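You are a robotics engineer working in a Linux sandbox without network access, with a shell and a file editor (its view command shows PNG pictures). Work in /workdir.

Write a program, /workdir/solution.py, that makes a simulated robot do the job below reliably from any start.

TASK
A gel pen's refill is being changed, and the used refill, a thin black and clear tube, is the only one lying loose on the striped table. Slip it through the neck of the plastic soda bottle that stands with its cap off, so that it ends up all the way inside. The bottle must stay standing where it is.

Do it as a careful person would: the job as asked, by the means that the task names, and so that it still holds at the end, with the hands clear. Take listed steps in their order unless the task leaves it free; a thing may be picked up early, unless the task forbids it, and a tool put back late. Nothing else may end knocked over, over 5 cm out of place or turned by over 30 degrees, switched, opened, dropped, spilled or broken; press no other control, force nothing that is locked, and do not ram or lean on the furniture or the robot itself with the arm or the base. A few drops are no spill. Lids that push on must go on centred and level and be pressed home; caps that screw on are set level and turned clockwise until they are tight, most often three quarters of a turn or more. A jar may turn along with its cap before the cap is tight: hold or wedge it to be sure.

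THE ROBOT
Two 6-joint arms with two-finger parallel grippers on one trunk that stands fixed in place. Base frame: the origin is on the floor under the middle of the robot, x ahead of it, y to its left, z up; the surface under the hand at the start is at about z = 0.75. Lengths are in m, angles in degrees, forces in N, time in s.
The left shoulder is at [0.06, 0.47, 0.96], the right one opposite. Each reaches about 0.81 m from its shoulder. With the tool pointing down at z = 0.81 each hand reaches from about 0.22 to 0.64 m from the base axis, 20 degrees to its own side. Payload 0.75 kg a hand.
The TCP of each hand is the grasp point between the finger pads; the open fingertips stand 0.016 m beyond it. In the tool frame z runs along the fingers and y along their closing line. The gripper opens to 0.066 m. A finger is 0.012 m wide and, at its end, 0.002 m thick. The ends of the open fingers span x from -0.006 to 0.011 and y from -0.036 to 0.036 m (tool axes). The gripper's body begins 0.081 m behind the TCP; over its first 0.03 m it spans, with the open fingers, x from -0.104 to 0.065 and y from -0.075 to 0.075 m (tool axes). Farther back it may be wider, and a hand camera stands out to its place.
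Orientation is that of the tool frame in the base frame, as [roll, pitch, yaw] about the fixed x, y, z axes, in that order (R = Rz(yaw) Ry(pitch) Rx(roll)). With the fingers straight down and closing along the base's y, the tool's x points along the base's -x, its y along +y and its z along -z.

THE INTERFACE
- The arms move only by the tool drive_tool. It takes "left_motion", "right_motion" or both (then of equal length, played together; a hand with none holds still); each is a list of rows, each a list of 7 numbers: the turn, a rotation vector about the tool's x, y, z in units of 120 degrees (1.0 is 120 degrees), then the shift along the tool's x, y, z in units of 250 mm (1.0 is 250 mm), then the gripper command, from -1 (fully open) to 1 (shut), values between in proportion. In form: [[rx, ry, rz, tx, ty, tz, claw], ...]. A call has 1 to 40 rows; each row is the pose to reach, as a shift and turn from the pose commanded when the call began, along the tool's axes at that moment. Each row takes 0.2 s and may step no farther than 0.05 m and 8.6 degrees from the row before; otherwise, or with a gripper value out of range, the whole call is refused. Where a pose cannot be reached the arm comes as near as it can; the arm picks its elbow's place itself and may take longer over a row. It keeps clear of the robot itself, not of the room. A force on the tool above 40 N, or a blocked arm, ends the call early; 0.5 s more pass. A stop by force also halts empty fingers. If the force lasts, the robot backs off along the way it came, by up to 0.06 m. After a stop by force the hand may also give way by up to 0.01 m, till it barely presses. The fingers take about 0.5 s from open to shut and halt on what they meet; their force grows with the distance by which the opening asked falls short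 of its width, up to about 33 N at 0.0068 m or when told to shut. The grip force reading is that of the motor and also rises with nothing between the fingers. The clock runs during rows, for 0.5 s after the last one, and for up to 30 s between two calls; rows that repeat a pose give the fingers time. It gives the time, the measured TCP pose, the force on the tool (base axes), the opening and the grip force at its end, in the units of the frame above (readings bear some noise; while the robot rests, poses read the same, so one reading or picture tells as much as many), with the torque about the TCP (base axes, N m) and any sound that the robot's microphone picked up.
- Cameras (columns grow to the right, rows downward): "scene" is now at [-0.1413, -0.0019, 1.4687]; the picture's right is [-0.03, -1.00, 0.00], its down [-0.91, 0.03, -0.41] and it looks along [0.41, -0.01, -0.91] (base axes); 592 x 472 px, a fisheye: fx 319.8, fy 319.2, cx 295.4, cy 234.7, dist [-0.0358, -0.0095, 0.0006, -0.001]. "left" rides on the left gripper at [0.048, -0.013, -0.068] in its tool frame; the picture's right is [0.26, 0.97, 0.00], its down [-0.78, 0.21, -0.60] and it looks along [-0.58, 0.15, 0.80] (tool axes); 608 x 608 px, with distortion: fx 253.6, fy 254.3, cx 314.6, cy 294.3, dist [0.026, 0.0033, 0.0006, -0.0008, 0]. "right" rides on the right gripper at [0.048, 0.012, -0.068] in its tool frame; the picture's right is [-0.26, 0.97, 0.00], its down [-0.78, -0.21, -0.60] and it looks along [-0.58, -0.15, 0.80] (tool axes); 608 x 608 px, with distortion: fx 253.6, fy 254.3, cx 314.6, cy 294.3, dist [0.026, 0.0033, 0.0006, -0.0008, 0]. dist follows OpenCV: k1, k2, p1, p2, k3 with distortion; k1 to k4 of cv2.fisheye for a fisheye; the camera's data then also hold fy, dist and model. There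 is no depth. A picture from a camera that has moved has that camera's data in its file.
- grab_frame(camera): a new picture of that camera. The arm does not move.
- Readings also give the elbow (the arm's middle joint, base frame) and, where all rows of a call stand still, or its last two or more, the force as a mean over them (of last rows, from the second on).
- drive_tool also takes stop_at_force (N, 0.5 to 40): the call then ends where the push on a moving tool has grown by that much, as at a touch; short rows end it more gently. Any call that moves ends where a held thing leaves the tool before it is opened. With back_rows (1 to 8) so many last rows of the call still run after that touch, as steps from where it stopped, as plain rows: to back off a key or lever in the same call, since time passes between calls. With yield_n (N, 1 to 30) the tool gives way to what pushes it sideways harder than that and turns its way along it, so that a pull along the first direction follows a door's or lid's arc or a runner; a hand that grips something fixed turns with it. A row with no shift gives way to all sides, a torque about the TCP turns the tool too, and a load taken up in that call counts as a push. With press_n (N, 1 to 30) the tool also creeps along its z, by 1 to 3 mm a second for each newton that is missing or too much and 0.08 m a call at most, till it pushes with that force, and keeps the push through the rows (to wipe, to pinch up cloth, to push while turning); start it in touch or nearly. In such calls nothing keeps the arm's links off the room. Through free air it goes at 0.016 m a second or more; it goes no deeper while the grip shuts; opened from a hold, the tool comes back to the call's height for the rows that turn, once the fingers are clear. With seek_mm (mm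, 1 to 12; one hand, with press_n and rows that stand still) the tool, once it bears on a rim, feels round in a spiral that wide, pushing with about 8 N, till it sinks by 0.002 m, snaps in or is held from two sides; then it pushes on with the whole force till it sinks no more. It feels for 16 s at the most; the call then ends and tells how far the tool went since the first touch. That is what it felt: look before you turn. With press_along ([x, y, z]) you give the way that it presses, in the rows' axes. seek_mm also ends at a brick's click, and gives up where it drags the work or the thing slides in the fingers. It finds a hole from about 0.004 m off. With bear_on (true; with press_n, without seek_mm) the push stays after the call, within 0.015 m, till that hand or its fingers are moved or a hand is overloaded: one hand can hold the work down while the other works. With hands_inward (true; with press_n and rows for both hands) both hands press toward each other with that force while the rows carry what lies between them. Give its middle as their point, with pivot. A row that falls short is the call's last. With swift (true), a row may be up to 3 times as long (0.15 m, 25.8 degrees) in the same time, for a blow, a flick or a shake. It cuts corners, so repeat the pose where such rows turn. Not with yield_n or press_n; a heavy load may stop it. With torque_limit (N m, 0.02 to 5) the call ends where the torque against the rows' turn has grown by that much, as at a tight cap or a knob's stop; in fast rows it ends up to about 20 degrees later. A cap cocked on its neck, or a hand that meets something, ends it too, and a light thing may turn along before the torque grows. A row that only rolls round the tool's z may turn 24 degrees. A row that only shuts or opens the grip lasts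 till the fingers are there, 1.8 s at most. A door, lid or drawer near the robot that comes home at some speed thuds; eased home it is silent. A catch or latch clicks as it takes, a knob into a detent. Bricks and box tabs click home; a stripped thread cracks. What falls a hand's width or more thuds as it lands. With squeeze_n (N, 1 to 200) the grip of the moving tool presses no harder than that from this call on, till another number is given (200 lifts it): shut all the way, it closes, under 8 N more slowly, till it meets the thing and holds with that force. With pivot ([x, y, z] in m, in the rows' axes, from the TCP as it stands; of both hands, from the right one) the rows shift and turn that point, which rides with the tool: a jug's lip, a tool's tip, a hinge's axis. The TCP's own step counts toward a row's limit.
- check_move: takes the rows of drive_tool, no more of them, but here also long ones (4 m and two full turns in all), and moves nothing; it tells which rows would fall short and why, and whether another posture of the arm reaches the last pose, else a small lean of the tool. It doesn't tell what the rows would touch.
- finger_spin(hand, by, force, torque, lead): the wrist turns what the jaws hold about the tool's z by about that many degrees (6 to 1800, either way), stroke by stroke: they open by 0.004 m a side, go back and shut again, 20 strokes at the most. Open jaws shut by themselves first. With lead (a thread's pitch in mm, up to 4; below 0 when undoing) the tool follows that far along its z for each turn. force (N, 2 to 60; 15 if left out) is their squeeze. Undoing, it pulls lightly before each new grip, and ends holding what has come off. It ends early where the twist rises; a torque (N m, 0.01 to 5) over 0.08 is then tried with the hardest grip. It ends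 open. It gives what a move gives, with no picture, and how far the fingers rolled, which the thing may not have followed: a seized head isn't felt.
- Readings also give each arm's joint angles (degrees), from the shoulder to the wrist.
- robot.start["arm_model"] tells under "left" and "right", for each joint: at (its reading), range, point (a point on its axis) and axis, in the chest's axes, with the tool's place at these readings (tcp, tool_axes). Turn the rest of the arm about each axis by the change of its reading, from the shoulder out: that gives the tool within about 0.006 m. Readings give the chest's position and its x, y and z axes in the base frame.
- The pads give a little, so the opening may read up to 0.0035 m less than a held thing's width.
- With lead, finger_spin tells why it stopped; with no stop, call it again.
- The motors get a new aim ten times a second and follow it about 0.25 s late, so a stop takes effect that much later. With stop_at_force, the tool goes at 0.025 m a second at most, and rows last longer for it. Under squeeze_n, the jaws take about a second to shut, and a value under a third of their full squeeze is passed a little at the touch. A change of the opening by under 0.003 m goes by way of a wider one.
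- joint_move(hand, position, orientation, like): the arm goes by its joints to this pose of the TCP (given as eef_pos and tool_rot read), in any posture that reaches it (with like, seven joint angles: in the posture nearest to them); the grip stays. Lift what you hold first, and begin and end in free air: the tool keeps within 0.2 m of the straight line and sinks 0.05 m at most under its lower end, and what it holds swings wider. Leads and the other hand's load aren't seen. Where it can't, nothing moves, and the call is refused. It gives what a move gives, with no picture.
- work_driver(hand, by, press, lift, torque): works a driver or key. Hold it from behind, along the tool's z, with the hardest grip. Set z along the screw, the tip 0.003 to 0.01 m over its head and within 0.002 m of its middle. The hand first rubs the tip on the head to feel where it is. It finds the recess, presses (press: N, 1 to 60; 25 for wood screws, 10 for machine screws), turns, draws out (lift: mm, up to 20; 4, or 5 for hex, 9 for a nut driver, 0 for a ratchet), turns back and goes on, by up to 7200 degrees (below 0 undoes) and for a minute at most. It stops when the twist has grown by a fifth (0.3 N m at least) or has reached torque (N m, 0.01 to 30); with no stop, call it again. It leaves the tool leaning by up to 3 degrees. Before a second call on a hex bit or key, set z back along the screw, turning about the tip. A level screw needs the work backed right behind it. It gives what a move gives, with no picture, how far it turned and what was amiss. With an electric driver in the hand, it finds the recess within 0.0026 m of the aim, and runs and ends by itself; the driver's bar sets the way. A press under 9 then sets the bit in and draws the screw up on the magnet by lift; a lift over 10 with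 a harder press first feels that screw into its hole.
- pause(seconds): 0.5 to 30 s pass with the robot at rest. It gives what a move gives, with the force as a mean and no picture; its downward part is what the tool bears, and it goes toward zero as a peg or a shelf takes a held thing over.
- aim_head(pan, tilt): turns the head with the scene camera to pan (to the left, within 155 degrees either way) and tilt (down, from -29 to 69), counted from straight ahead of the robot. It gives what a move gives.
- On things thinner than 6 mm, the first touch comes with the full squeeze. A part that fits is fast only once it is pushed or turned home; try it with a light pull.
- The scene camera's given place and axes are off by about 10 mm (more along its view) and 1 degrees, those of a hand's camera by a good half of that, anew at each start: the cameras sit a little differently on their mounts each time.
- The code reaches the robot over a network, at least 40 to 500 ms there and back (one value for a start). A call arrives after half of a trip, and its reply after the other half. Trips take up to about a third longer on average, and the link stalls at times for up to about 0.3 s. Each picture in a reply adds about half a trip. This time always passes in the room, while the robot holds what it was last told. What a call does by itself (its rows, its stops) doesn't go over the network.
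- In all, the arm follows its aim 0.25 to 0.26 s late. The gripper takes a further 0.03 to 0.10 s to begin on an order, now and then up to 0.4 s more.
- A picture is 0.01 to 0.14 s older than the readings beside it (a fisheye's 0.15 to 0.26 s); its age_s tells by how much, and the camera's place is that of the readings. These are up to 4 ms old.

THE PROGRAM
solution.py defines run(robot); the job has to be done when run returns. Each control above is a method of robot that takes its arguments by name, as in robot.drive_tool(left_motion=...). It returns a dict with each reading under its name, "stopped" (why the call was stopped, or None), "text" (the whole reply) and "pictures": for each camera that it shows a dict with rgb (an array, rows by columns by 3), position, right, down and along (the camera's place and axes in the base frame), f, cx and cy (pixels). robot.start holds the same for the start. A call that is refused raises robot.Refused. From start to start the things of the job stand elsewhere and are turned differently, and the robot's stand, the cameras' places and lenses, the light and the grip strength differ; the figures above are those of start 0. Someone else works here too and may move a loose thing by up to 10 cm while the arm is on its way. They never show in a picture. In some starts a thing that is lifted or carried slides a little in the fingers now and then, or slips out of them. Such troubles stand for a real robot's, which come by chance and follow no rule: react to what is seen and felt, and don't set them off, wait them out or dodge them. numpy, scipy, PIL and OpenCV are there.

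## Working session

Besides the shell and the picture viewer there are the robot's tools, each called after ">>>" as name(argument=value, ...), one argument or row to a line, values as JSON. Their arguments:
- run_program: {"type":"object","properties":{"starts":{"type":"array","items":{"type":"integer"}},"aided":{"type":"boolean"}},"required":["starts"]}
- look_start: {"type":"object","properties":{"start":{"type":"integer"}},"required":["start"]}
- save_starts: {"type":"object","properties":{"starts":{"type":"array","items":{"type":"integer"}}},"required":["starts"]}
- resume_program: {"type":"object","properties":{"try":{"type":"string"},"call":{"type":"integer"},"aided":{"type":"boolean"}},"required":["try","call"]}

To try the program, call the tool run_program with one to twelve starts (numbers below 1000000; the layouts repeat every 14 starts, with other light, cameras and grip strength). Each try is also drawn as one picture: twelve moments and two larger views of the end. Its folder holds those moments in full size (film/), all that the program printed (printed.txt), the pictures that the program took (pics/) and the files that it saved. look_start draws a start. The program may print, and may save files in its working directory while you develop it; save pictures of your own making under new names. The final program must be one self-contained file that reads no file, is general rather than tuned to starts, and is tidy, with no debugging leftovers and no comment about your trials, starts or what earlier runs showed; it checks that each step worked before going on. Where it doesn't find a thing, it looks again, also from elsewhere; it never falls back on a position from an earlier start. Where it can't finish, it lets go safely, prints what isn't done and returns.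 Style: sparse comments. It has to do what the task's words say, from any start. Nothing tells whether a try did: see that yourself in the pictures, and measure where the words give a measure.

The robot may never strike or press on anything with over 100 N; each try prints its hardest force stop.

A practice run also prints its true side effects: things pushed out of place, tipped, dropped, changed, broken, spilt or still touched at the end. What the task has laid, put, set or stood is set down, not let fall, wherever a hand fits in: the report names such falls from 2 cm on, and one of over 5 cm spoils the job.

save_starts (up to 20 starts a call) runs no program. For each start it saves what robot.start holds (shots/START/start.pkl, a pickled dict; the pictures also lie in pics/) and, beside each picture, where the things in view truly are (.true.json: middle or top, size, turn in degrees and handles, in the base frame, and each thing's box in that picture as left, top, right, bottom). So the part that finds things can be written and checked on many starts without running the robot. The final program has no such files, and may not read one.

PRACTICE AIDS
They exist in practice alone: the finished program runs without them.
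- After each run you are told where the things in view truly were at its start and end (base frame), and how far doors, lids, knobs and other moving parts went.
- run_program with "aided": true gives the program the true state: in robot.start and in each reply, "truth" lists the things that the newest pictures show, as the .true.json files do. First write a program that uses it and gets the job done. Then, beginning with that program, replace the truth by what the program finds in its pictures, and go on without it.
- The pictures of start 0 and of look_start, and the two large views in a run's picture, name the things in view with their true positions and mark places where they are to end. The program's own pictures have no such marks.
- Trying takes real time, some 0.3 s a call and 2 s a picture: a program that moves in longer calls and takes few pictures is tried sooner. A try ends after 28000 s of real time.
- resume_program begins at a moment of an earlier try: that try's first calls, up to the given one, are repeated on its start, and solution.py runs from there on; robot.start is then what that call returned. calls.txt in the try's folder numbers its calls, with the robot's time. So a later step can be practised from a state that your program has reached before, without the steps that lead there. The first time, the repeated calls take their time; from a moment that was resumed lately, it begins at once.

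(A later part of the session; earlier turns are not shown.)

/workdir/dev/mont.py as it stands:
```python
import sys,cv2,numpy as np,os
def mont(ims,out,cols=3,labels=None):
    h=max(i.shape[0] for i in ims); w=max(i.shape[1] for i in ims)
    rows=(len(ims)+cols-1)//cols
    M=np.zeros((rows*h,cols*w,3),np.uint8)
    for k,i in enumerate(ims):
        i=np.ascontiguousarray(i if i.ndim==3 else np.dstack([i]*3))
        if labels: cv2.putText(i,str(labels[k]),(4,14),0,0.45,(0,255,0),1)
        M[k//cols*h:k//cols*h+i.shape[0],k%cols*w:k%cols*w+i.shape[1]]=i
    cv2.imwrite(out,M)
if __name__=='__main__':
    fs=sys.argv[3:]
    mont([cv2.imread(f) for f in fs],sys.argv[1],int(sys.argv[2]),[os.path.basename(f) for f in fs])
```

```bash
cd /workdir; cat dev/tv1.py; cat dev/tv2.py; ls runs/004_start5 runs/004_start5/pics; cat runs/004_start5/printed.txt | cut -c1-260; cat shots/0/pics/*scene.true.json | head -c 2500
```

```text
exec(open('/workdir/src/p0_head.py').read()+open('/workdir/src/p1_vision.py').read())
import pickle,json,time
np.set_printoptions(precision=3,suppress=True,linewidth=200)
for s in range(20):
    d=pickle.load(open(f'../shots/{s}/start.pkl','rb'))
    T={o['name']:o for c in ('scene','left','right') for o in json.load(open(f'../shots/{s}/pics/000_{c}.true.json'))['things']}
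    v=View(d['pictures']['scene']); t0=time.time()
    bars=find_bars(v,np.array([0.47,0,0.7525]),AHEAD,UP,(0.27,0.45),0.9*BLACK)
    b=tail_first(v,bars[0]); u=unit(b.end-b.start); t1=time.time()
    f=find_feet(v,[0.47,0],(0.27,0.45))
    print(s,'refill',((b.start+b.end)/2-u*0.012-T['old refill']['centre'])[:2],round(bearing(u)),[(round(float(x.score),2),round(np.linalg.norm(x.end-x.start)*1000)) for x in bars[:3]],'feet',(f[0][1]-T['soda bottle']['centre'])[:2],np.array([x[0] for x in f]),round(t1-t0,1),round(time.time()-t1,1))
    for a in ('left','right'):
        o,c=fingertip_offset(View(d['pictures'][a]),np.array(d[a+'_eef_pos']),Rotation.from_euler('xyz',d[a+'_tool_rot'],degrees=True).as_matrix(),d[a+'_finger_gap'])
        print('      ',a,(o*1000)[:2],round(float(c),2),end='')
    print()
exec(open('/workdir/src/p0_head.py').read()+open('/workdir/src/p1_vision.py').read())
import pickle,json,time
from mont import mont
np.set_printoptions(precision=3,suppress=True,linewidth=200)
ims=[]
for run in ('004_start2','004_start5'):
  L=pickle.load(open(f'../runs/{run}/log.pkl','rb'))
  T={}
  for tag,r,c in L:
    tr=r.get('truth'); tr=tr['things'] if isinstance(tr,dict) else tr or []
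    T.update({o['name']:o for o in tr})
    if not tag.startswith('grab right view'): continue
    v=View(r['pictures']['right']); B=np.array(T['soda bottle']['centre'])*[1,1,0]+UP*0.75
    t0=time.time()
    ff=find_feet(v,B,(0.12,0.12))
    if not ff: continue
    fits=[fit_bottle(v,f[1]) for f in ff[:2]]; fit=fits[0]
    print(run,tag,np.array([f[0] for f in ff]),np.array([f.score for f in fits]),(fit.foot-B)*1000,np.degrees(fit.axes[:2,2]),round(time.time()-t0,1),end=' ')
    p0=v.place
    v.place=B+fit.axes.T@(v.place-fit.foot); v.axes=fit.axes.T@v.axes
    print('cam',(v.place-p0)*1000)
    n=unit((v.place-B)*[1,1,0]); lat=np.cross(UP,n)
    c=np.array(T['old refill']['centre'])
    bars=find_bars(v,c,-UP,n,(0.09,0.05),0.9*BLACK,30)
    print('    ',[(round(float(x.score),2),round(np.linalg.norm(x.end-x.start)*1000,1),round(((x.start+unit(x.end-x.start)*0.026)-c)@lat*1000,1),round((x.end[2]-c[2])*1000,1)) for x in bars[:2]])
    P=grid(B+UP*0.19,-UP,lat,0.21,0.045,0.0005)
    im=np.nan_to_num(np.stack([np.exp(v.at(P,v.colour[...,i]))-12 for i in (2,1,0)],-1)*1.3).clip(0,255).astype(np.uint8).copy()
    def onp(Q):
        d=Q-v.place; Q=v.place+d*(((B-v.place)@n)/(d@n))[:,None]; Q=Q-P[0,0]
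        return np.c_[Q@lat,-Q[:,2]]/0.0005
    for r_,h in ((0.017,0.003),(0.03,0.114),(0.03,0.153),(0.0165,0.213),(0.0125,0.23)):
        for q in onp(B+ring(r_,h,np.linspace(0,2*np.pi,13)+np.radians(bearing(n)))): cv2.circle(im,(int(round(q[0])),int(round(q[1]))),0,(0,0,255),2)
    for q in onp(np.array([bars[0].start,bars[0].end])): cv2.circle(im,(int(round(q[0])),int(round(q[1]))),1,(0,255,0),2)
    ims.append(im)
mont(ims,'../view/a.png',12)
runs/004_start5:
calls.txt
film
film.png
log.pkl
pics
printed.txt
solution.py

runs/004_start5/pics:
000_left.json
000_left.png
000_right.json
000_right.png
000_scene.json
000_scene.png
005_scene.json
005_scene.png
007_left.json
007_left.png
010_left.json
010_left.png
012_left.json
012_left.png
014_left.json
014_left.png
024_left.json
024_left.png
027_left.json
027_left.png
029_left.json
029_left.png
042_left.json
042_left.png
043_scene.json
043_scene.png
046_left.json
046_left.png
047_scene.json
047_scene.png
049_right.json
049_right.png
052_right.json
052_right.png
054_right.json
054_right.png
057_right.json
057_right.png
059_right.json
059_right.png
061_right.json
061_right.png
062_scene.json
062_scene.png
063_left.json
063_left.png
065_right.json
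065_right.png
067_right.json
067_right.png
070_right.json
070_right.png
072_right.json
072_right.png
074_right.json
074_right.png
077_right.json
077_right.png
079_right.json
079_right.png
082_right.json
082_right.png
084_right.json
084_right.png
 right t 4.4 p [ 0.3035 -0.4718  1.1681] err [ 3.5 -1.8 -1.9] [0.4 0.4 0.3] F [8.0, 0.9, 3.9] gap 0.0657 0.1 q [-0.8, -18.0, 0.0, 87.7, 0.5, 110.8, -0.9] None
 left t 5.6 p [0.2996 0.47   1.1674] err [-0.4  0.  -2.6] [0.2 0.2 0.1] F [-5.3, -1.3, -9.1] gap 0.0661 0.1 q [0.1, -18.9, 0.0, 88.6, -0.2, 110.6, 0.1] None
grab scene survey 4 [[0.431, 0.036, 0.752], 0.0, 90, [0.749, 0.756]]
jm left t 9.3 p [0.4296 0.0813 0.9064] err [-1.4  3.3 -5.6] [ 0.6  0.7 -0.1] F [-7.7, 8.0, 1.5] gap 0.0661 0.1 q [46.4, 41.2, 0.0, 56.6, 0.1, 83.1, 136.2] None
grab left h16o 6 [[0.431, 0.036, 0.752], 0.0, 90, [0.749, 0.756]]
 left t 12.0 p [0.4298 0.081  0.9048] err [-1.2  3.  -7.2] [ 0.7  0.8 -0.1] F [-15.7, 17.4, -3.0] gap 0.0001 23.9 q [46.4, 41.5, 0.0, 56.3, 0.1, 83.2, 136.3] None
grab left h16 8 [[0.431, 0.036, 0.752], 0.0, 90, [0.749, 0.756]]
 left t 14.8 p [0.4319 0.0777 0.8294] err [ 0.9 -0.3 -2.6] [ 0.2  0.3 -0.1] F [1.3, -3.3, 4.6] gap 0.0261 0.1 q [46.5, 46.1, 0.0, 62.6, 0.1, 71.6, 136.3] None
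grab left h8 10 [[0.431, 0.036, 0.752], 0.0, 90, [0.749, 0.756]]
 left t 16.9 p [0.4322 0.0782 0.7899] err [ 1.2  0.2 -2.1] [ 0.2  0.3 -0.1] F [1.9, -2.8, 5.6] gap 0.0261 0.0 q [46.5, 49.5, 0.0, 64.2, 0.1, 66.7, 136.3] None
grab left h4 12 [[0.431, 0.036, 0.752], 0.0, 90, [0.749, 0.756]]
 left t 18.9 p [0.4321 0.0782 0.7798] err [ 1.1  0.2 -2.2] [ 0.2  0.3 -0.1] F [2.2, -2.5, 5.6] gap 0.0261 0.1 q [46.5, 50.4, 0.0, 64.5, 0.1, 65.5, 136.3] None
 left t 20.0 p [0.4318 0.0785 0.7776] err [ 0.8  0.5 -1.4] [ 0.2  0.3 -0.1] F [1.8, -2.8, 4.8] gap 0.0261 0.0 q [46.5, 50.5, 0.0, 64.7, 0.1, 65.1, 136.3] None
 left t 21.2 p [0.4316 0.0785 0.774 ] err [ 0.6  0.5 -2. ] [ 0.2  0.3 -0.1] F [1.5, -0.6, 5.0] gap 0.0261 0.1 q [46.5, 50.8, 0.0, 64.7, 0.1, 64.8, 136.3] None
 left t 22.5 p [0.4316 0.0784 0.7717] err [ 0.6  0.4 -1.3] [ 0.1  0.2 -0.1] F [2.5, -2.2, 4.2] gap 0.0261 0.0 q [46.5, 51.0, 0.0, 64.9, 0.1, 64.3, 136.3] None
 left t 23.6 p [0.4315 0.0785 0.7699] err [ 0.5  0.5 -0.1] [ 0.1  0.2 -0.1] F [2.0, -1.6, 8.4] gap 0.0261 0.1 q [46.5, 51.2, 0.0, 65.0, 0.1, 64.1, 136.3] None
 left t 24.8 p [0.4316 0.0786 0.7698] err [ 0.6  0.6 -2.1] [ 0.1  0.1 -0.1] F [10.9, -12.0, 9.5] gap 0.0261 0.3 q [46.5, 51.1, 0.0, 65.0, 0.1, 63.9, 136.2] None
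 left t 26.0 p [0.4315 0.0786 0.7698] err [ 0.5  0.6 -4.1] [ 0.   0.1 -0.1] F [10.9, -11.8, 6.6] gap 0.0261 0.0 q [46.5, 51.1, 0.0, 65.1, 0.1, 63.9, 136.2] None
grab left touch 20 [[0.431, 0.036, 0.752], 0.0, 90, [0.749, 0.756]]
 left t 28.7 p [0.4308 0.0792 0.7697] err [-0.2  1.2 -4.2] [ 0.2  0.3 -0.2] F [-1.8, 1.2, 3.8] gap 0.0036 32.4 q [46.5, 51.1, 0.0, 65.1, 0.1, 64.1, 136.2] None
grab left shut 22 [[0.428, 0.037, 0.753], -5.0, 89, [0.749, 0.757]]
 left t 31.0 p [0.4264 0.0848 0.8187] err [ -4.6   6.8 -33.3] [ 2.5  2.4 -0. ] F [0.9, -0.5, -7.8] gap 0.0036 32.9 q [46.4, 47.4, 0.0, 62.2, 0.1, 73.8, 136.2] None
grab left lift 24 [[0.424, 0.043, 0.801], -2.0, 91, [0.796, 0.806]]
pause left t 34.7 p [0.4268 0.0842 0.8209] err [ -4.2   6.2 -31.1] [ 2.4  2.4 -0. ] F [2.1, -3.3, -7.2] gap 0.0036 33.4 q [46.4, 47.3, 0.0, 62.1, 0.1, 74.0, 136.2] None
 left t 36.9 p [0.427 0.084 0.822] err [ -4.   6. -30.] [ 2.3  2.3 -0.1] F [3.9, -3.5, -6.7] gap 0.0036 33.1 q [46.4, 47.2, 0.0, 62.0, 0.1, 74.0, 136.2] None
 left t 38.1 p [0.429  0.082  0.8223] err [ -2.    4.  -19.7] [ 1.7  1.7 -0.1] F [10.1, -10.7, -1.1] gap 0.0036 33.2 q [46.4, 47.2, 0.0, 62.0, 0.1, 73.2, 136.2] None
 left t 39.3 p [0.4317 0.0786 0.8177] err [ 0.7  0.6 -4.3] [ 0.5  0.6 -0.1] F [2.0, -2.4, 4.4] gap 0.0036 33.3 q [46.4, 47.2, 0.0, 62.9, 0.1, 70.6, 136.2] None
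 left t 40.6 p [0.4302 0.0807 0.8173] err [ -0.8   2.7 -14.7] [ 1.   1.1 -0.1] F [-1.6, -0.6, -1.3] gap 0.0036 33.1 q [46.4, 47.2, 0.0, 63.0, 0.1, 71.3, 136.2] None
 left t 41.8 p [0.4255 0.086  0.8198] err [ -5.5   8.  -32.2] [ 2.6  2.5 -0. ] F [0.3, -0.5, -8.6] gap 0.0036 33.2 q [46.4, 47.1, 0.0, 62.6, 0.1, 73.8, 136.2] None
every row is in reach
 left t 47.1 p [0.2798 0.1074 1.0126] err [  3.9  -2.1 -17.4] [1.9 1.1 0.7] F [10.3, -16.4, 2.0] gap 0.0036 33.3 q [58.8, 14.5, 0.0, 80.0, 0.1, 87.8, 0.3] None
[ 59.0811   2.7213 110.1567   0.0184 -22.8307  -0.061 ]
 left t 50.6 p [ 0.3463 -0.0075  1.1164] err [  3.7  -5.5 -23.6] [2.8 1.6 0.1] F [10.4, -13.3, -1.1] gap 0.0036 32.9 q [59.1, 4.9, 0.0, 109.9, 0.2, -21.6, -0.3] None
grab left up 33 [[0.333, -0.03, 1.079], -113.0, 173, [1.015, 1.143]]
grab scene up 34 [[0.336, -0.028, 1.079], -112.0, 173, [1.015, 1.143]]
 left t 54.5 p [ 0.4331 -0.1596  1.1487] err [ -4.2   0.5 -11.3] [ 1.2  0.6 -0.3] F [-15.0, 18.0, -4.1] gap 0.0035 32.3 q [59.3, 38.2, 0.0, 52.9, 6.6, 0.3, -6.7] None
 left t 55.9 p [ 0.4575 -0.1914  1.1179] err [  1.2   0.4 -12.1] [1.2 0.8 0.3] F [-14.0, 26.5, -5.1] gap 0.0035 32.6 q [59.0, 52.0, 0.0, 33.2, -1.6, 6.3, 1.7] None
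grab left over 37 [[0.449, -0.213, 1.078], -86.0, 174, [1.014, 1.142]]
grab scene over 38 [[0.45, -0.213, 1.079], -85.0, 174, [1.015, 1.143]]
[ 64.2009   0.4317 103.5281 -41.4003  70.1771  88.1656]
 right t 60.5 p [ 0.3726 -0.2757  1.062 ] err [ 33.3 -97.8  28. ] [-6.  11.5 -6.7] F [-1.3, -1.7, -7.0] gap 0.0657 0.1 q [48.0, -4.2, 0.0, 100.3, -31.5, 79.6, 67.7] stopped in row 11 (left hand): the force on the tool passed its limit at 40 N (the readings are
grab right view -45 20 40 [[0.456, -0.209, 1.078], -85.0, 173, [1.015, 1.142]]
[ 57.2438   1.4283  88.7544 -23.446   81.0273  70.5627]
 right t 62.5 p [ 0.3813 -0.2745  1.1105] err [ 40.2 -96.2  34.2] [-5.  10.5 -6.4] F [-9.0, -7.4, -8.3] gap 0.0657 0.1 q [40.5, 1.3, 0.0, 80.7, -17.6, 95.4, 54.7] None
grab right view -45 35 42 [[0.456, -0.209, 1.079], -85.0, 173, [1.015, 1.143]]
[ 33.5375 -16.252  118.6784   0.0069  42.627   -0.0509]
 right t 65.9 p [ 0.4019 -0.361   1.0682] err [  24.7 -101.1   31.8] [-5.5 12.3 -6.6] F [12.4, 4.9, 5.6] gap 0.0657 0.1 q [14.4, -13.5, 0.0, 105.7, 6.3, 67.1, -13.4] None
grab right view 0 25 44 [[0.455, -0.21, 1.079], -85.0, 173, [1.015, 1.143]]
[  9.8305   1.4277  88.7552  23.4565  81.0265 -70.6598]
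 right t 69.1 p [ 0.4592 -0.4323  1.1063] err [  20.9 -107.5   30. ] [-4.9 11.2 -6.9] F [-15.2, 1.8, -8.7] gap 0.0657 0.0 q [-4.0, 10.9, 0.0, 69.3, 19.7, 103.6, -69.5] None
grab right view 45 35 46 [[0.455, -0.21, 1.08], -86.0, 173, [1.016, 1.144]]
[  2.8734   0.4311 103.5289  41.4121  70.176  -88.2644]
 right t 71.2 p [ 0.4563 -0.4387  1.0566] err [  18.4 -112.    22.6] [-4.9 13.2 -6.2] F [16.7, -4.6, 3.8] gap 0.0657 0.1 q [-11.4, 8.6, 0.0, 86.2, 33.0, 91.8, -80.5] None
grab right view 45 20 48 [[0.455, -0.21, 1.08], -86.0, 173, [1.016, 1.144]]
[  -1.1214    4.5656  113.6459   61.5471   66.3677 -108.9115]
 right t 73.3 p [ 0.451  -0.4303  1.021 ] err [  11.  -113.7   23.2] [-4.9 12.8 -5.9] F [14.4, -4.2, 1.2] gap 0.0657 0.0 q [-16.1, 8.0, 0.0, 100.3, 47.7, 83.6, -93.9] None
grab right view 45 5 50 [[0.455, -0.21, 1.08], -86.0, 173, [1.016, 1.144]]
grab scene watch 51 [[0.455, -0.21, 1.08], -86.0, 173, [1.016, 1.144]]
grab left watch 52 [[0.455, -0.21, 1.08], -86.0, 173, [1.016, 1.144]]
 left t 76.7 p [ 0.4625 -0.1888  1.1283] err [ 1.2  3.  -1.7] [ 1.1 -0.5  0.3] F [-16.6, 27.2, -4.7] gap 0.0035 32.7 q [58.6, 52.6, 0.0, 30.6, -0.4, 7.5, -0.7] None
grab right nudge 54 [[0.456, -0.209, 1.089], -86.0, 174, [1.025, 1.153]]
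 left t 78.8 p [ 0.4655 -0.1886  1.1064] err [  4.2  -1.8 -23.6] [2.4 0.5 0.3] F [14.9, -24.7, 3.1] gap 0.0035 32.6 q [58.4, 52.7, 0.0, 33.5, -1.4, 6.2, 0.5] None
grab right nudge 56 [[0.458, -0.208, 1.064], -86.0, 172, [1.0, 1.128]]
 left t 80.8 p [ 0.4663 -0.1883  1.1037] err [  7.   -1.5 -26.3] [2.7 0.5 0.5] F [14.5, -27.0, 3.5] gap 0.0035 33.1 q [58.4, 52.6, 0.0, 34.0, -2.7, 6.0, 1.7] None
grab right nudge 58 [[0.458, -0.208, 1.064], -86.0, 172, [1.0, 1.128]]
 left t 82.9 p [ 0.4664 -0.1876  1.1101] err [  7.1   1.2 -19.9] [2.2 0.4 0.9] F [-7.3, 13.9, -6.7] gap 0.0035 33.1 q [58.4, 52.5, 0.0, 33.3, -3.9, 6.4, 3.1] None
grab right nudge 60 [[0.459, -0.207, 1.072], -86.0, 173, [1.008, 1.136]]
 left t 84.8 p [ 0.4634 -0.189   1.1161] err [  7.1   2.8 -13.9] [1.9 0.  0.8] F [1.0, 0.3, -0.8] gap 0.0035 33.0 q [58.6, 52.5, 0.0, 32.4, -2.5, 6.7, 1.5] None
grab right nudge 62 [[0.456, -0.209, 1.076], -86.0, 173, [1.012, 1.14]]
 left t 87.0 p [ 0.4325 -0.1436  1.1014] err [  7.   -3.2 -28.6] [3.  0.5 0.6] F [14.5, -20.6, -0.5] gap 0.0035 33.2 q [58.9, 35.8, 0.0, 65.2, 3.2, -8.2, -4.2] None
grab right back 64 [[0.42, -0.165, 1.06], -89.0, 172, [0.996, 1.124]]
 left t 89.6 p [ 0.4294 -0.1395  1.0879] err [  3.9   0.9 -12.1] [ 2.  -0.1  0.6] F [6.8, -12.1, 2.3] gap 0.0035 33.7 q [58.9, 35.6, 0.0, 69.0, 1.8, -12.9, -2.8] None
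grab right down 66 [[0.42, -0.161, 1.048], -88.0, 173, [0.984, 1.112]]
 left t 92.0 p [ 0.4274 -0.1369  1.0745] err [1.9 3.5 4.5] [ 0.7 -0.8  0.5] F [0.0, -2.9, 5.8] gap 0.0035 33.3 q [58.9, 36.0, 0.0, 72.0, 0.9, -17.7, -2.0] None
grab right down 68 [[0.418, -0.159, 1.035], -89.0, 174, [0.971, 1.099]]
 left t 94.5 p [ 0.4285 -0.1371  1.046 ] err [3.  3.3 6. ] [ 0.7 -0.7  0.5] F [-0.2, -2.6, 5.8] gap 0.0035 33.0 q [58.8, 38.2, 0.0, 73.8, 0.6, -21.7, -1.6] None
grab right down 70 [[0.418, -0.16, 1.006], -89.0, 174, [0.942, 1.07]]
{"time_s": 0.0, "things": [{"name": "old refill", "centre": [0.331, 0.086, 0.752], "size": [0.005, 0.005, 0.128], "yaw": 0.0, "tilt": 90, "foot_top_z": [0.749, 0.756], "box": [239, 188, 284, 191]}, {"name": "soda bottle", "centre": [0.445, -0.156, 0.865], "size": [0.06, 0.06, 0.23], "yaw": 18.0, "tilt": 0, "foot_top_z": [0.75, 0.98], "box": [334, 99, 366, 163]}, {"name": "wooden bead", "centre": [0.4, 0.385, 0.771], "size": [0.014, 0.014, 0.01], "yaw": 160.0, "tilt": 0, "foot_top_z": [0.766, 0.776]}, {"name": "wooden bead", "centre": [0.395, 0.371, 0.771], "size": [0.014, 0.014, 0.01], "yaw": 35.0, "tilt": 0, "foot_top_z": [0.766, 0.776]}, {"name": "case lid", "centre": [0.434, 0.381, 0.779], "handles": [[0.397, 0.4, 0.779]], "moves": "turns", "axis": [-0.89, 0.45, 0.0], "pivot": [0.459, 0.429, 0.779], "now": -0.0, "shut_open": [0.0, 170.0], "box": [147, 144, 188, 177]}, {"name": "wooden bead", "centre": [0.386, 0.358, 0.771], "size": [0.014, 0.014, 0.01], "yaw": -90.0, "tilt": 0, "foot_top_z": [0.766, 0.776]}, {"name": "wooden bead", "centre": [0.414, 0.378, 0.771], "size": [0.014, 0.014, 0.01], "yaw": -175.0, "tilt": 0, "foot_top_z": [0.766, 0.776]}, {"name": "wooden bead", "centre": [0.409, 0.364, 0.771], "size": [0.014, 0.014, 0.01], "yaw": 60.0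, "tilt": 0, "foot_top_z": [0.766, 0.776]}, {"name": "wooden bead", "centre": [0.4, 0.351, 0.771], "size": [0.014, 0.014, 0.01], "yaw": -65.0, "tilt": 0, "foot_top_z": [0.766, 0.776]}, {"name": "wooden bead", "centre": [0.428, 0.371, 0.771], "size": [0.014, 0.014, 0.01], "yaw": -150.0, "tilt": 0, "foot_top_z": [0.766, 0.776]}, {"name": "wooden bead", "centre": [0.423, 0.357, 0.771], "size": [0.014, 0.014, 0.01], "yaw": 85.0, "tilt": 0, "foot_top_z": [0.766, 0.776]}, {"name": "bead case", "centre": [0.434, 0.381, 0.771], "size": [0.107, 0.086, 0.014], "yaw": -117.0, "tilt": 0, "foot_top_z": [0.764, 0.778], "box": [148, 143, 189, 178]}, {"name": "wooden bead", "centre": [0.415, 0.344, 0.771], "size": [0.014, 0.014, 0.01], "yaw": -40.0, "tilt": 0, "foot_top_z": [0.766, 0.776]}, {"name": "wooden bead", "centre": [0.442, 0.363, 0.771], "size": [0.014, 0.014, 0.01], "yaw": -125.0, "tilt": 0, "foot_top_z": [0.766, 0.776]}, {"name": "wooden bead", "centre": [0.438, 0.35, 0.771], "size": [0.014, 0.014, 0.01], "yaw": 109.0, "tilt": 0, "foot_top_z": [0.766, 0.776]}, {"name": "wooden bead", "centre": [0.429, 0.337, 0.771], "size": [0.014, 0.014, 0.01], "yaw": -14.0, "tilt": 0, "foot_top_z": [0.766, 0.776]}]}
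```

View /workdir/runs/004_start5/film.png

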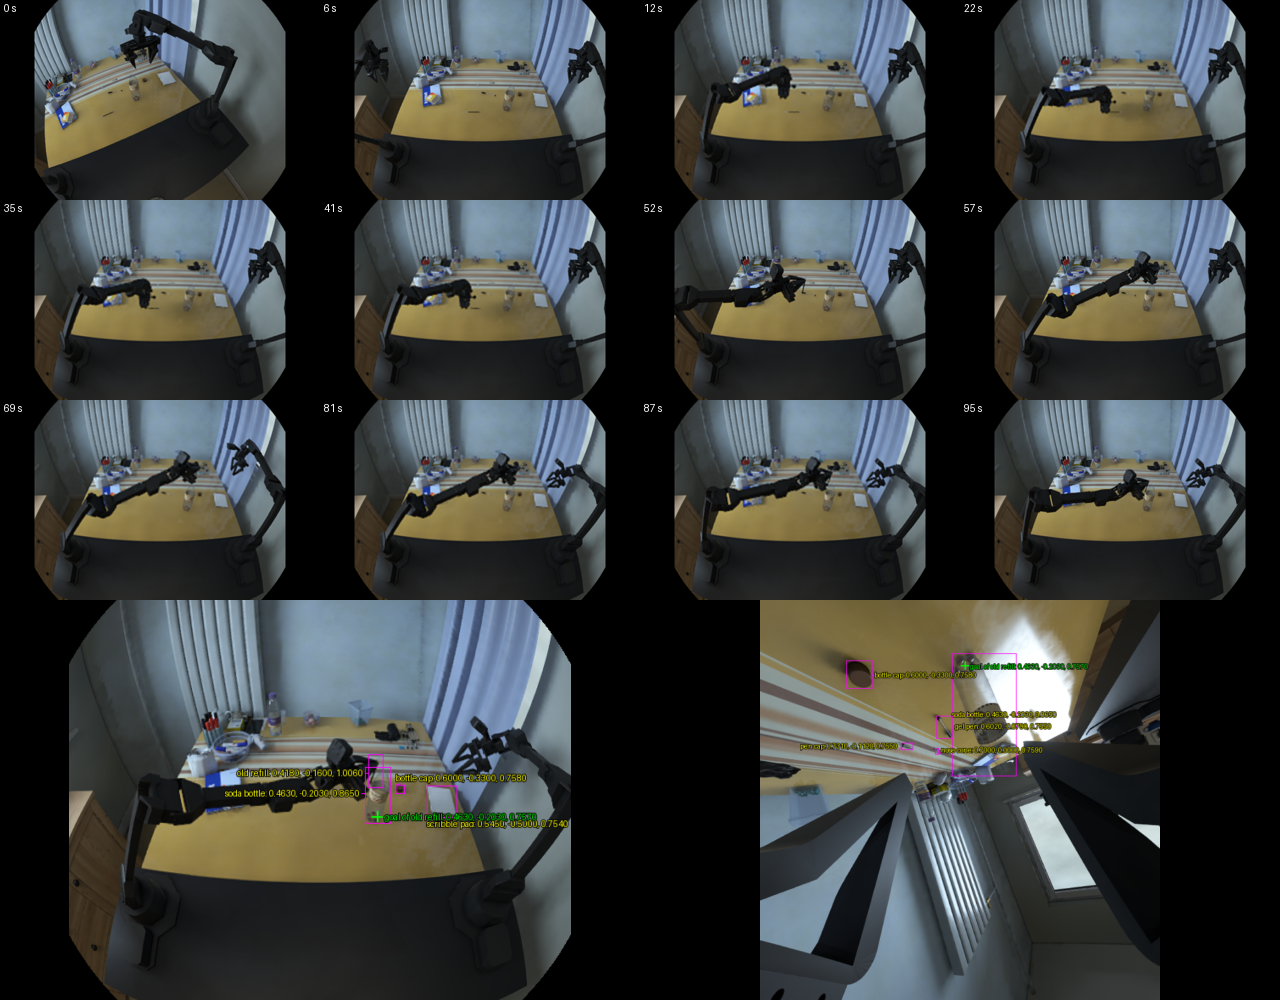

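```bash
cd /workdir; ls runs/004_start2/pics | grep right | grep png | tr '\n' ' '; grep "grab right view" -B1 runs/004_start2/printed.txt | cut -c1-220; python dev/mont.py view/a.png 3 $(ls runs/004_start2/pics/*right.png | sed -n 2,7p)
```

```text
000_right.png 050_right.png 052_right.png 055_right.png 057_right.png 059_right.png 062_right.png 066_right.png 068_right.png 070_right.png 072_right.png 075_right.png 077_right.png 079_right.png 082_right.png 084_right.png  right t 51.2 p [ 0.185  -0.1778  1.04  ] err [-0.4 -2.3  6. ] [ 1.  -0.1 -0.3] F [-0.4, 0.7, 7.0] gap 0.0662 0.1 q [90.7, -13.8, 0.0, 117.9, -41.5, 75.5, 96.2] None
grab right view -45 20 42 [[0.304, -0.162, 1.084], -113.0, 179, [1.02, 1.148]]
--
 right t 52.5 p [ 0.1853 -0.1784  1.0713] err [-2.  -3.1 -5. ] [-0.3 -0.6  0.3] F [-1.1, -3.8, -8.1] gap 0.0662 0.0 q [82.0, -13.7, 0.0, 106.4, -25.1, 81.9, 78.3] None
grab right view -45 35 44 [[0.304, -0.162, 1.084], -113.0, 179, [1.02, 1.148]]
--
 right t 54.9 p [ 0.2465 -0.2421  1.0347] err [ 0.7  0.6 -1.6] [-0.4  0.1 -0.3] F [5.9, 9.6, 5.3] gap 0.0662 0.1 q [51.1, -33.4, 0.0, 131.9, -0.7, 47.0, 0.9] None
grab right view 0 25 46 [[0.304, -0.163, 1.085], -113.0, 179, [1.02, 1.149]]
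--
 right t 57.3 p [ 0.3207 -0.2882  1.0766] err [-2.6 -1.4  0.3] [ 0.4 -0.3 -0.4] F [-11.3, -2.3, -8.2] gap 0.0662 0.0 q [19.8, -14.1, 0.0, 105.7, 24.7, 82.1, -77.7] None
grab right view 45 35 48 [[0.304, -0.163, 1.085], -113.0, 179, [1.021, 1.149]]
--
 right t 58.7 p [ 0.323  -0.2888  1.0398] err [-0.5 -0.1  5.8] [ 0.3 -0.9  0.5] F [0.0, 0.6, 6.7] gap 0.0662 0.1 q [10.9, -13.4, 0.0, 117.5, 41.5, 75.6, -96.4] None
grab right view 45 20 50 [[0.304, -0.163, 1.085], -113.0, 179, [1.021, 1.149]]
--
 right t 60.0 p [ 0.3227 -0.279   1.0045] err [ 0.2 -0.5  6.8] [ 0.2 -0.8  0.9] F [1.8, 0.5, 7.1] gap 0.0662 0.1 q [5.7, -7.6, 0.0, 126.8, 58.6, 73.9, -115.8] None
grab right view 45 5 52 [[0.304, -0.163, 1.085], -113.0, 179, [1.021, 1.149]]
```

View /workdir/view/a.png

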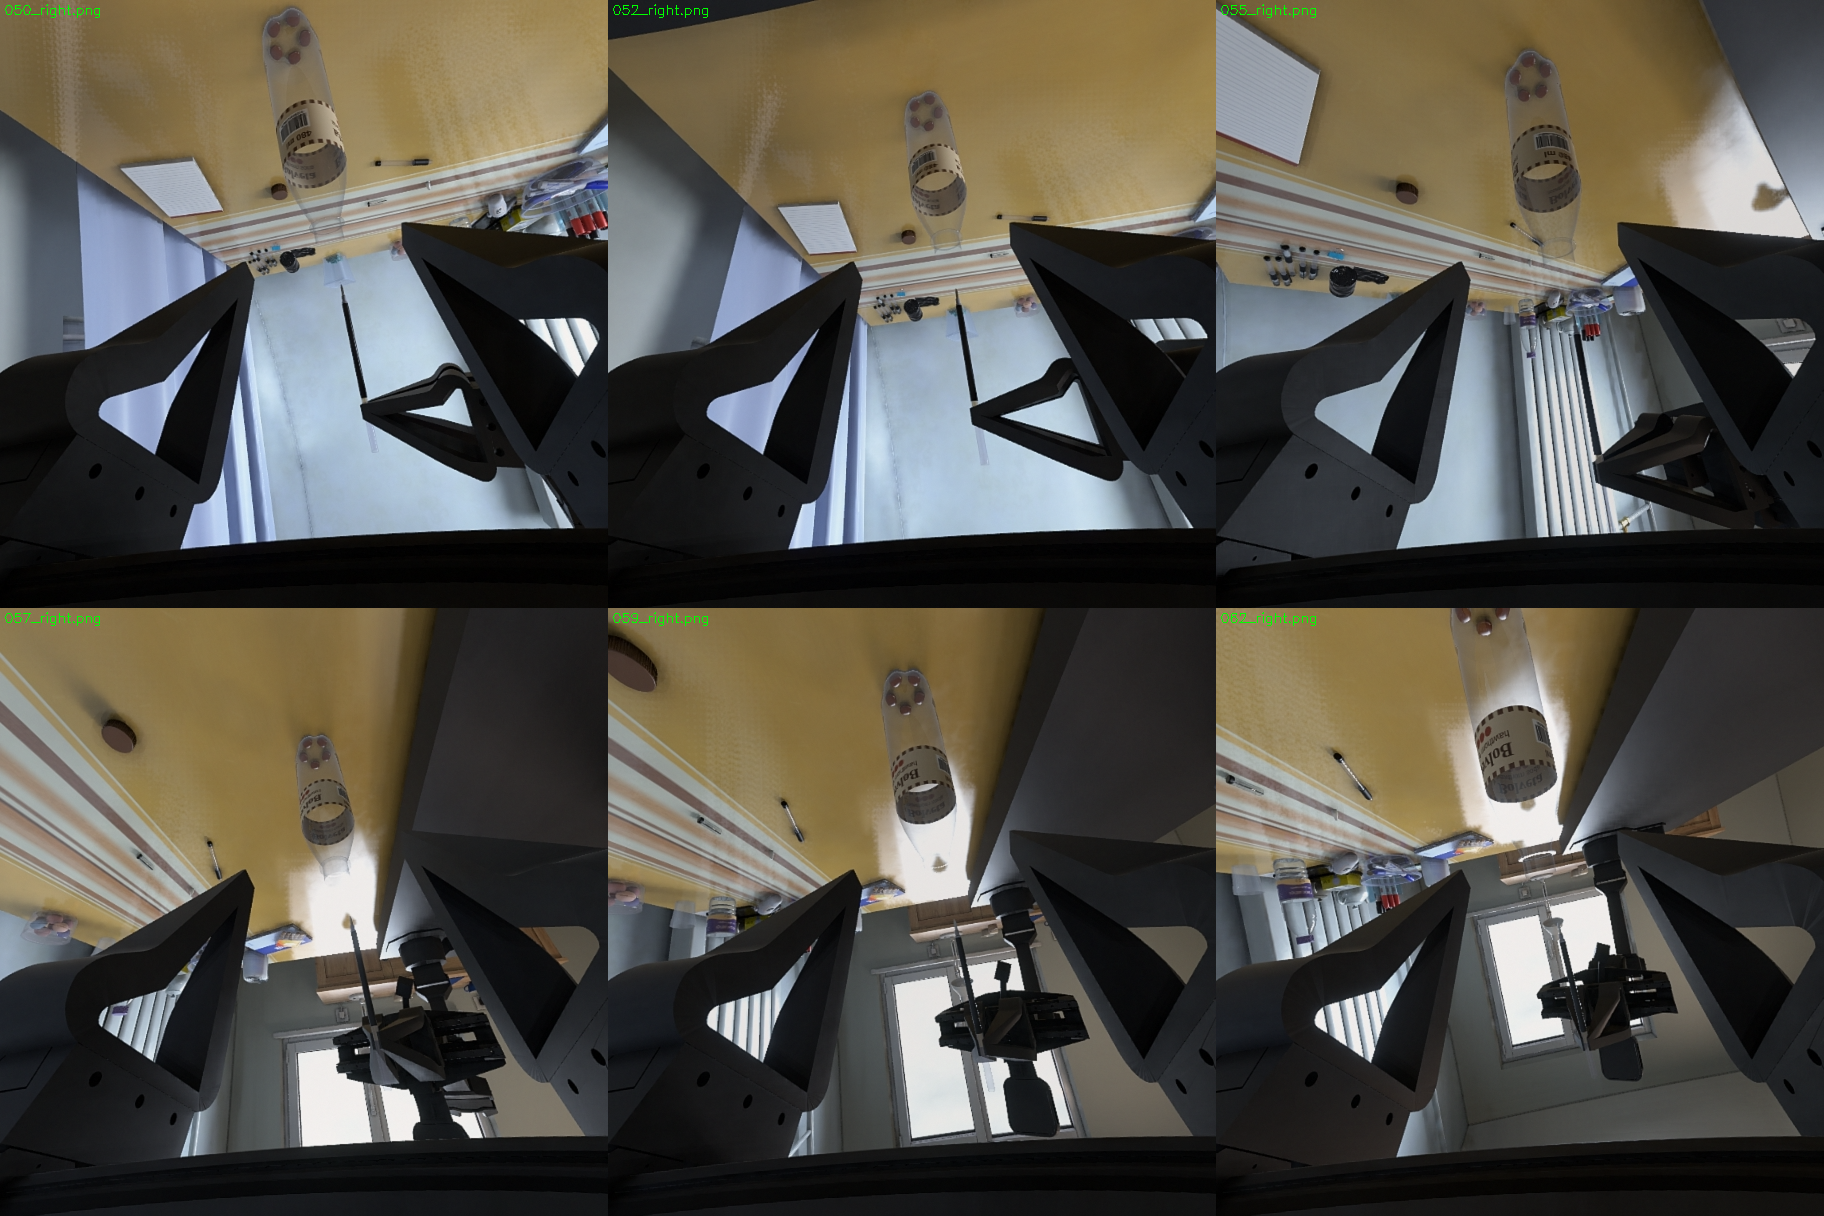

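```bash
cd /workdir; grep -n "press_n\|stop_at" dev/exp1.py runs/002_start0/solution.py runs/003_start0/solution.py | cut -c1-200; sed -n 8,22p runs/003_start2/printed.txt | cut -c1-200; echo; sed -n 8,22p runs/003_start0/printed.txt | cut -c1-200; python - <<'E'
import pickle,json,numpy as np
np.set_printoptions(precision=3,suppress=True)
for s in range(14):
    T={o['name']:o for c in ('scene','left','right') for o in json.load(open(f'shots/{s}/pics/000_{c}.true.json'))['things']}
    d=pickle.load(open(f'shots/{s}/start.pkl','rb'))
    g=np.array(T['old refill']['centre'][:2])+[0,0.04]; b=np.array(T['soda bottle']['centre'][:2])
    print(s,g,b,'g-b %.3f'%np.linalg.norm(g-b),'gL %.3f gR %.3f bL %.3f bR %.3f'%tuple(np.linalg.norm(x-y) for x in (g,b) for y in ([0.06,0.47],[0.06,-0.47])),np.array(d['left_eef_pos']),np.array(d['right_eef_pos']))
print(d['arm_model']['left']['range'])
E
```

```text
 left t 14.9 p [0.3805 0.1791 0.8318] err [-0.5  1.1 -0.2] [0.2 0.1 0. ] F [1.1, -0.4, 5.2] gap 0.0257 0.0 q [42.2, 26.4, 0.0, 98.2, -0.1, 55.5, 132.2] None
grab left h8 10 [[0.381, 0.136, 0.752], 0.0, 90, [0.749, 0.756]]
 left t 16.2 p [0.3806 0.1788 0.7913] err [-0.4  0.8 -0.7] [ 0.2  0.1 -0.1] F [3.0, -0.9, 5.3] gap 0.0257 0.0 q [42.3, 31.1, 0.0, 99.5, -0.1, 49.6, 132.2] None
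grab left h4 12 [[0.381, 0.136, 0.752], 0.0, 90, [0.749, 0.756]]
 left t 17.4 p [0.3809 0.1788 0.7811] err [-0.1  0.8 -0.9] [ 0.2  0.1 -0.1] F [1.5, -1.3, 5.4] gap 0.0257 0.0 q [42.3, 32.4, 0.0, 99.6, -0.1, 48.2, 132.2] None
 left t 18.3 p [0.3807 0.179  0.778 ] err [-0.3  1.  -1. ] [ 0.2  0.1 -0.1] F [1.0, -0.2, 6.1] gap 0.0257 0.1 q [42.3, 32.8, 0.0, 99.6, -0.1, 47.8, 132.2] None
 left t 19.2 p [0.3811 0.1787 0.7745] err [ 0.1  0.7 -1.5] [0.2 0.1 0. ] F [2.4, -3.2, 6.7] gap 0.0257 0.0 q [42.3, 33.2, 0.0, 99.6, -0.1, 47.3, 132.2] None
 left t 20.1 p [0.3805 0.1794 0.7712] err [-0.5  1.4 -1.8] [0.2 0.1 0. ] F [2.4, -2.0, 5.3] gap 0.0257 0.1 q [42.3, 33.5, 0.0, 99.9, -0.1, 46.8, 132.2] None
 left t 20.9 p [0.3803 0.1794 0.7685] err [-0.7  1.4 -1.5] [0.2 0.1 0. ] F [1.1, -0.4, 5.2] gap 0.0257 0.0 q [42.3, 33.9, 0.0, 99.9, -0.1, 46.4, 132.2] None
 left t 21.8 p [0.3802 0.1796 0.7655] err [-0.8  1.6 -1.5] [0.3 0.2 0. ] F [-1.9, 1.8, 10.1] gap 0.0257 0.0 q [42.2, 34.3, 0.0, 99.9, -0.1, 46.1, 132.2] None
 left t 22.7 p [0.3805 0.1796 0.7655] err [-0.5  1.6  1.5] [0.3 0.1 0. ] F [-1.3, 1.8, 14.4] gap 0.0265 1.2 q [42.2, 34.3, 0.0, 99.9, -0.1, 46.1, 132.2] None
 left t 23.6 p [0.3805 0.1797 0.7655] err [-0.5  1.7  0. ] [0.3 0.1 0. ] F [5.1, -3.6, 12.1] gap 0.0265 1.3 q [42.2, 34.3, 0.0, 99.9, -0.1, 46.0, 132.2] None
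grab left touch 21 [[0.381, 0.136, 0.752], 0.0, 90, [0.749, 0.756]]
 left t 25.6 p [0.3762 0.1788 0.7654] err [-4.8  0.8 -0.1] [ 0.5  0.8 -0.3] F [-12.0, 8.4, 11.8] gap 0.004 33.4 q [42.6, 34.3, 0.0, 100.0, 0.2, 46.6, 132.1] None
grab left shut 23 [[0.374, 0.136, 0.753], -1.0, 91, [0.749, 0.758]]

 left t 12.8 p [0.3304 0.1301 0.8314] err [-0.6  2.1 -0.6] [0.3 0.3 0. ] F [2.3, -1.2, 6.7] gap 0.0262 0.0 q [51.5, 26.8, 0.0, 97.7, 0.1, 55.9, 141.4] None
grab left h8 10 [[0.331, 0.086, 0.752], 0.0, 90, [0.749, 0.756]]
 left t 14.2 p [0.3313 0.1289 0.7914] err [ 0.3  0.9 -0.6] [0.3 0.3 0. ] F [2.6, -2.3, 5.1] gap 0.0262 0.0 q [51.5, 31.6, 0.0, 98.5, 0.1, 50.3, 141.4] None
grab left h4 12 [[0.331, 0.086, 0.752], 0.0, 90, [0.749, 0.756]]
 left t 15.3 p [0.3313 0.1287 0.7811] err [ 0.3  0.7 -0.9] [0.3 0.3 0. ] F [1.7, -1.7, 5.9] gap 0.0262 0.0 q [51.5, 32.9, 0.0, 98.6, 0.1, 48.9, 141.4] None
 left t 16.3 p [0.3313 0.1288 0.7779] err [ 0.3  0.8 -1.1] [0.4 0.3 0. ] F [1.8, -1.7, 5.2] gap 0.0262 0.2 q [51.5, 33.3, 0.0, 98.7, 0.1, 48.5, 141.4] None
 left t 17.2 p [0.3314 0.1285 0.7748] err [ 0.4  0.5 -1.2] [0.3 0.3 0. ] F [2.3, -2.7, 5.6] gap 0.0262 0.1 q [51.5, 33.7, 0.0, 98.7, 0.1, 48.0, 141.4] None
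 left t 18.0 p [0.3314 0.1288 0.7716] err [ 0.4  0.8 -1.4] [0.3 0.3 0. ] F [1.6, -1.4, 6.2] gap 0.0262 0.1 q [51.5, 34.1, 0.0, 98.7, 0.1, 47.6, 141.4] None
 left t 18.9 p [0.3311 0.1287 0.7693] err [ 0.1  0.7 -0.7] [0.3 0.3 0. ] F [2.2, -1.8, 5.1] gap 0.0262 0.0 q [51.5, 34.4, 0.0, 98.8, 0.1, 47.3, 141.4] None
 left t 19.8 p [0.3313 0.1289 0.7669] err [ 0.3  0.9 -0.1] [0.3 0.3 0. ] F [1.5, -2.2, 9.0] gap 0.0262 0.1 q [51.5, 34.6, 0.0, 98.8, 0.1, 47.0, 141.4] None
 left t 20.7 p [0.3315 0.1289 0.7669] err [0.5 0.9 2.9] [ 0.3  0.3 -0.1] F [-0.2, 0.4, 16.1] gap 0.0264 0.1 q [51.5, 34.6, 0.0, 98.8, 0.0, 46.9, 141.4] None
 left t 21.6 p [0.3315 0.1289 0.7669] err [0.5 0.9 0. ] [ 0.3  0.2 -0.1] F [-0.8, 0.9, 11.6] gap 0.0264 0.4 q [51.5, 34.6, 0.0, 98.8, 0.0, 46.9, 141.4] None
grab left touch 21 [[0.331, 0.086, 0.752], 0.0, 90, [0.749, 0.756]]
 left t 23.6 p [0.3278 0.1269 0.7665] err [-3.2 -1.1 -0.4] [ 0.1  0.3 -0.3] F [1.7, -5.8, 12.9] gap 0.0035 32.7 q [51.9, 34.5, 0.0, 99.1, 0.3, 46.6, 141.4] None
grab left shut 23 [[0.324, 0.084, 0.754], 2.0, 92, [0.749, 0.76]]
0 [0.331 0.126] [ 0.445 -0.156] g-b 0.304 gL 0.438 gR 0.655 bL 0.735 bR 0.497 [0.3   0.47  1.164] [ 0.258 -0.134  1.167]
1 [0.331 0.126] [ 0.364 -0.158] g-b 0.286 gL 0.438 gR 0.655 bL 0.698 bR 0.436 [0.3   0.47  1.165] [ 0.299 -0.19   1.167]
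2 [0.381 0.176] [ 0.311 -0.163] g-b 0.346 gL 0.435 gR 0.721 bL 0.681 bR 0.397 [0.27  0.108 1.167] [ 0.264 -0.121  1.167]
3 [0.431 0.126] [ 0.461 -0.094] g-b 0.222 gL 0.506 gR 0.702 bL 0.692 bR 0.550 [0.276 0.091 1.166] [ 0.257 -0.134  1.167]
4 [0.381 0.226] [ 0.506 -0.057] g-b 0.309 gL 0.403 gR 0.766 bL 0.690 bR 0.608 [0.308 0.175 1.167] [ 0.275 -0.094  1.166]
5 [0.431 0.076] [ 0.463 -0.203] g-b 0.281 gL 0.541 gR 0.660 bL 0.784 bR 0.483 [0.3   0.469 1.165] [ 0.288 -0.207  1.168]
6 [0.381 0.126] [ 0.394 -0.22 ] g-b 0.346 gL 0.471 gR 0.677 bL 0.767 bR 0.417 [0.301 0.47  1.164] [ 0.284 -0.213  1.167]
7 [0.381 0.076] [ 0.425 -0.136] g-b 0.217 gL 0.508 gR 0.633 bL 0.707 bR 0.495 [0.3   0.47  1.163] [ 0.291 -0.203  1.167]
8 [0.381 0.126] [ 0.457 -0.179] g-b 0.314 gL 0.471 gR 0.677 bL 0.761 bR 0.492 [0.278 0.086 1.165] [ 0.294 -0.198  1.167]
9 [0.431 0.176] [ 0.481 -0.024] g-b 0.206 gL 0.473 gR 0.745 bL 0.649 bR 0.613 [0.299 0.189 1.167] [ 0.3   -0.47   1.158]
10 [0.381 0.226] [ 0.456 -0.092] g-b 0.327 gL 0.403 gR 0.766 bL 0.688 bR 0.547 [0.26  0.13  1.167] [ 0.275 -0.094  1.166]
11 [0.431 0.126] [ 0.372 -0.074] g-b 0.209 gL 0.506 gR 0.702 bL 0.627 bR 0.504 [0.261 0.128 1.167] [ 0.274 -0.097  1.166]
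12 [0.381 0.126] [ 0.31  -0.195] g-b 0.329 gL 0.471 gR 0.677 bL 0.710 bR 0.372 [0.274 0.096 1.167] [ 0.286 -0.21   1.167]
13 [0.381 0.076] [ 0.328 -0.177] g-b 0.258 gL 0.508 gR 0.633 bL 0.700 bR 0.397 [0.3   0.47  1.164] [ 0.304 -0.182  1.168]
[[-175.0, 175.0], [-104.0, 70.0], [0.0, 0.0], [2.0, 178.0], [-175.0, 175.0], [-105.0, 126.0], [-175.0, 175.0]]
```

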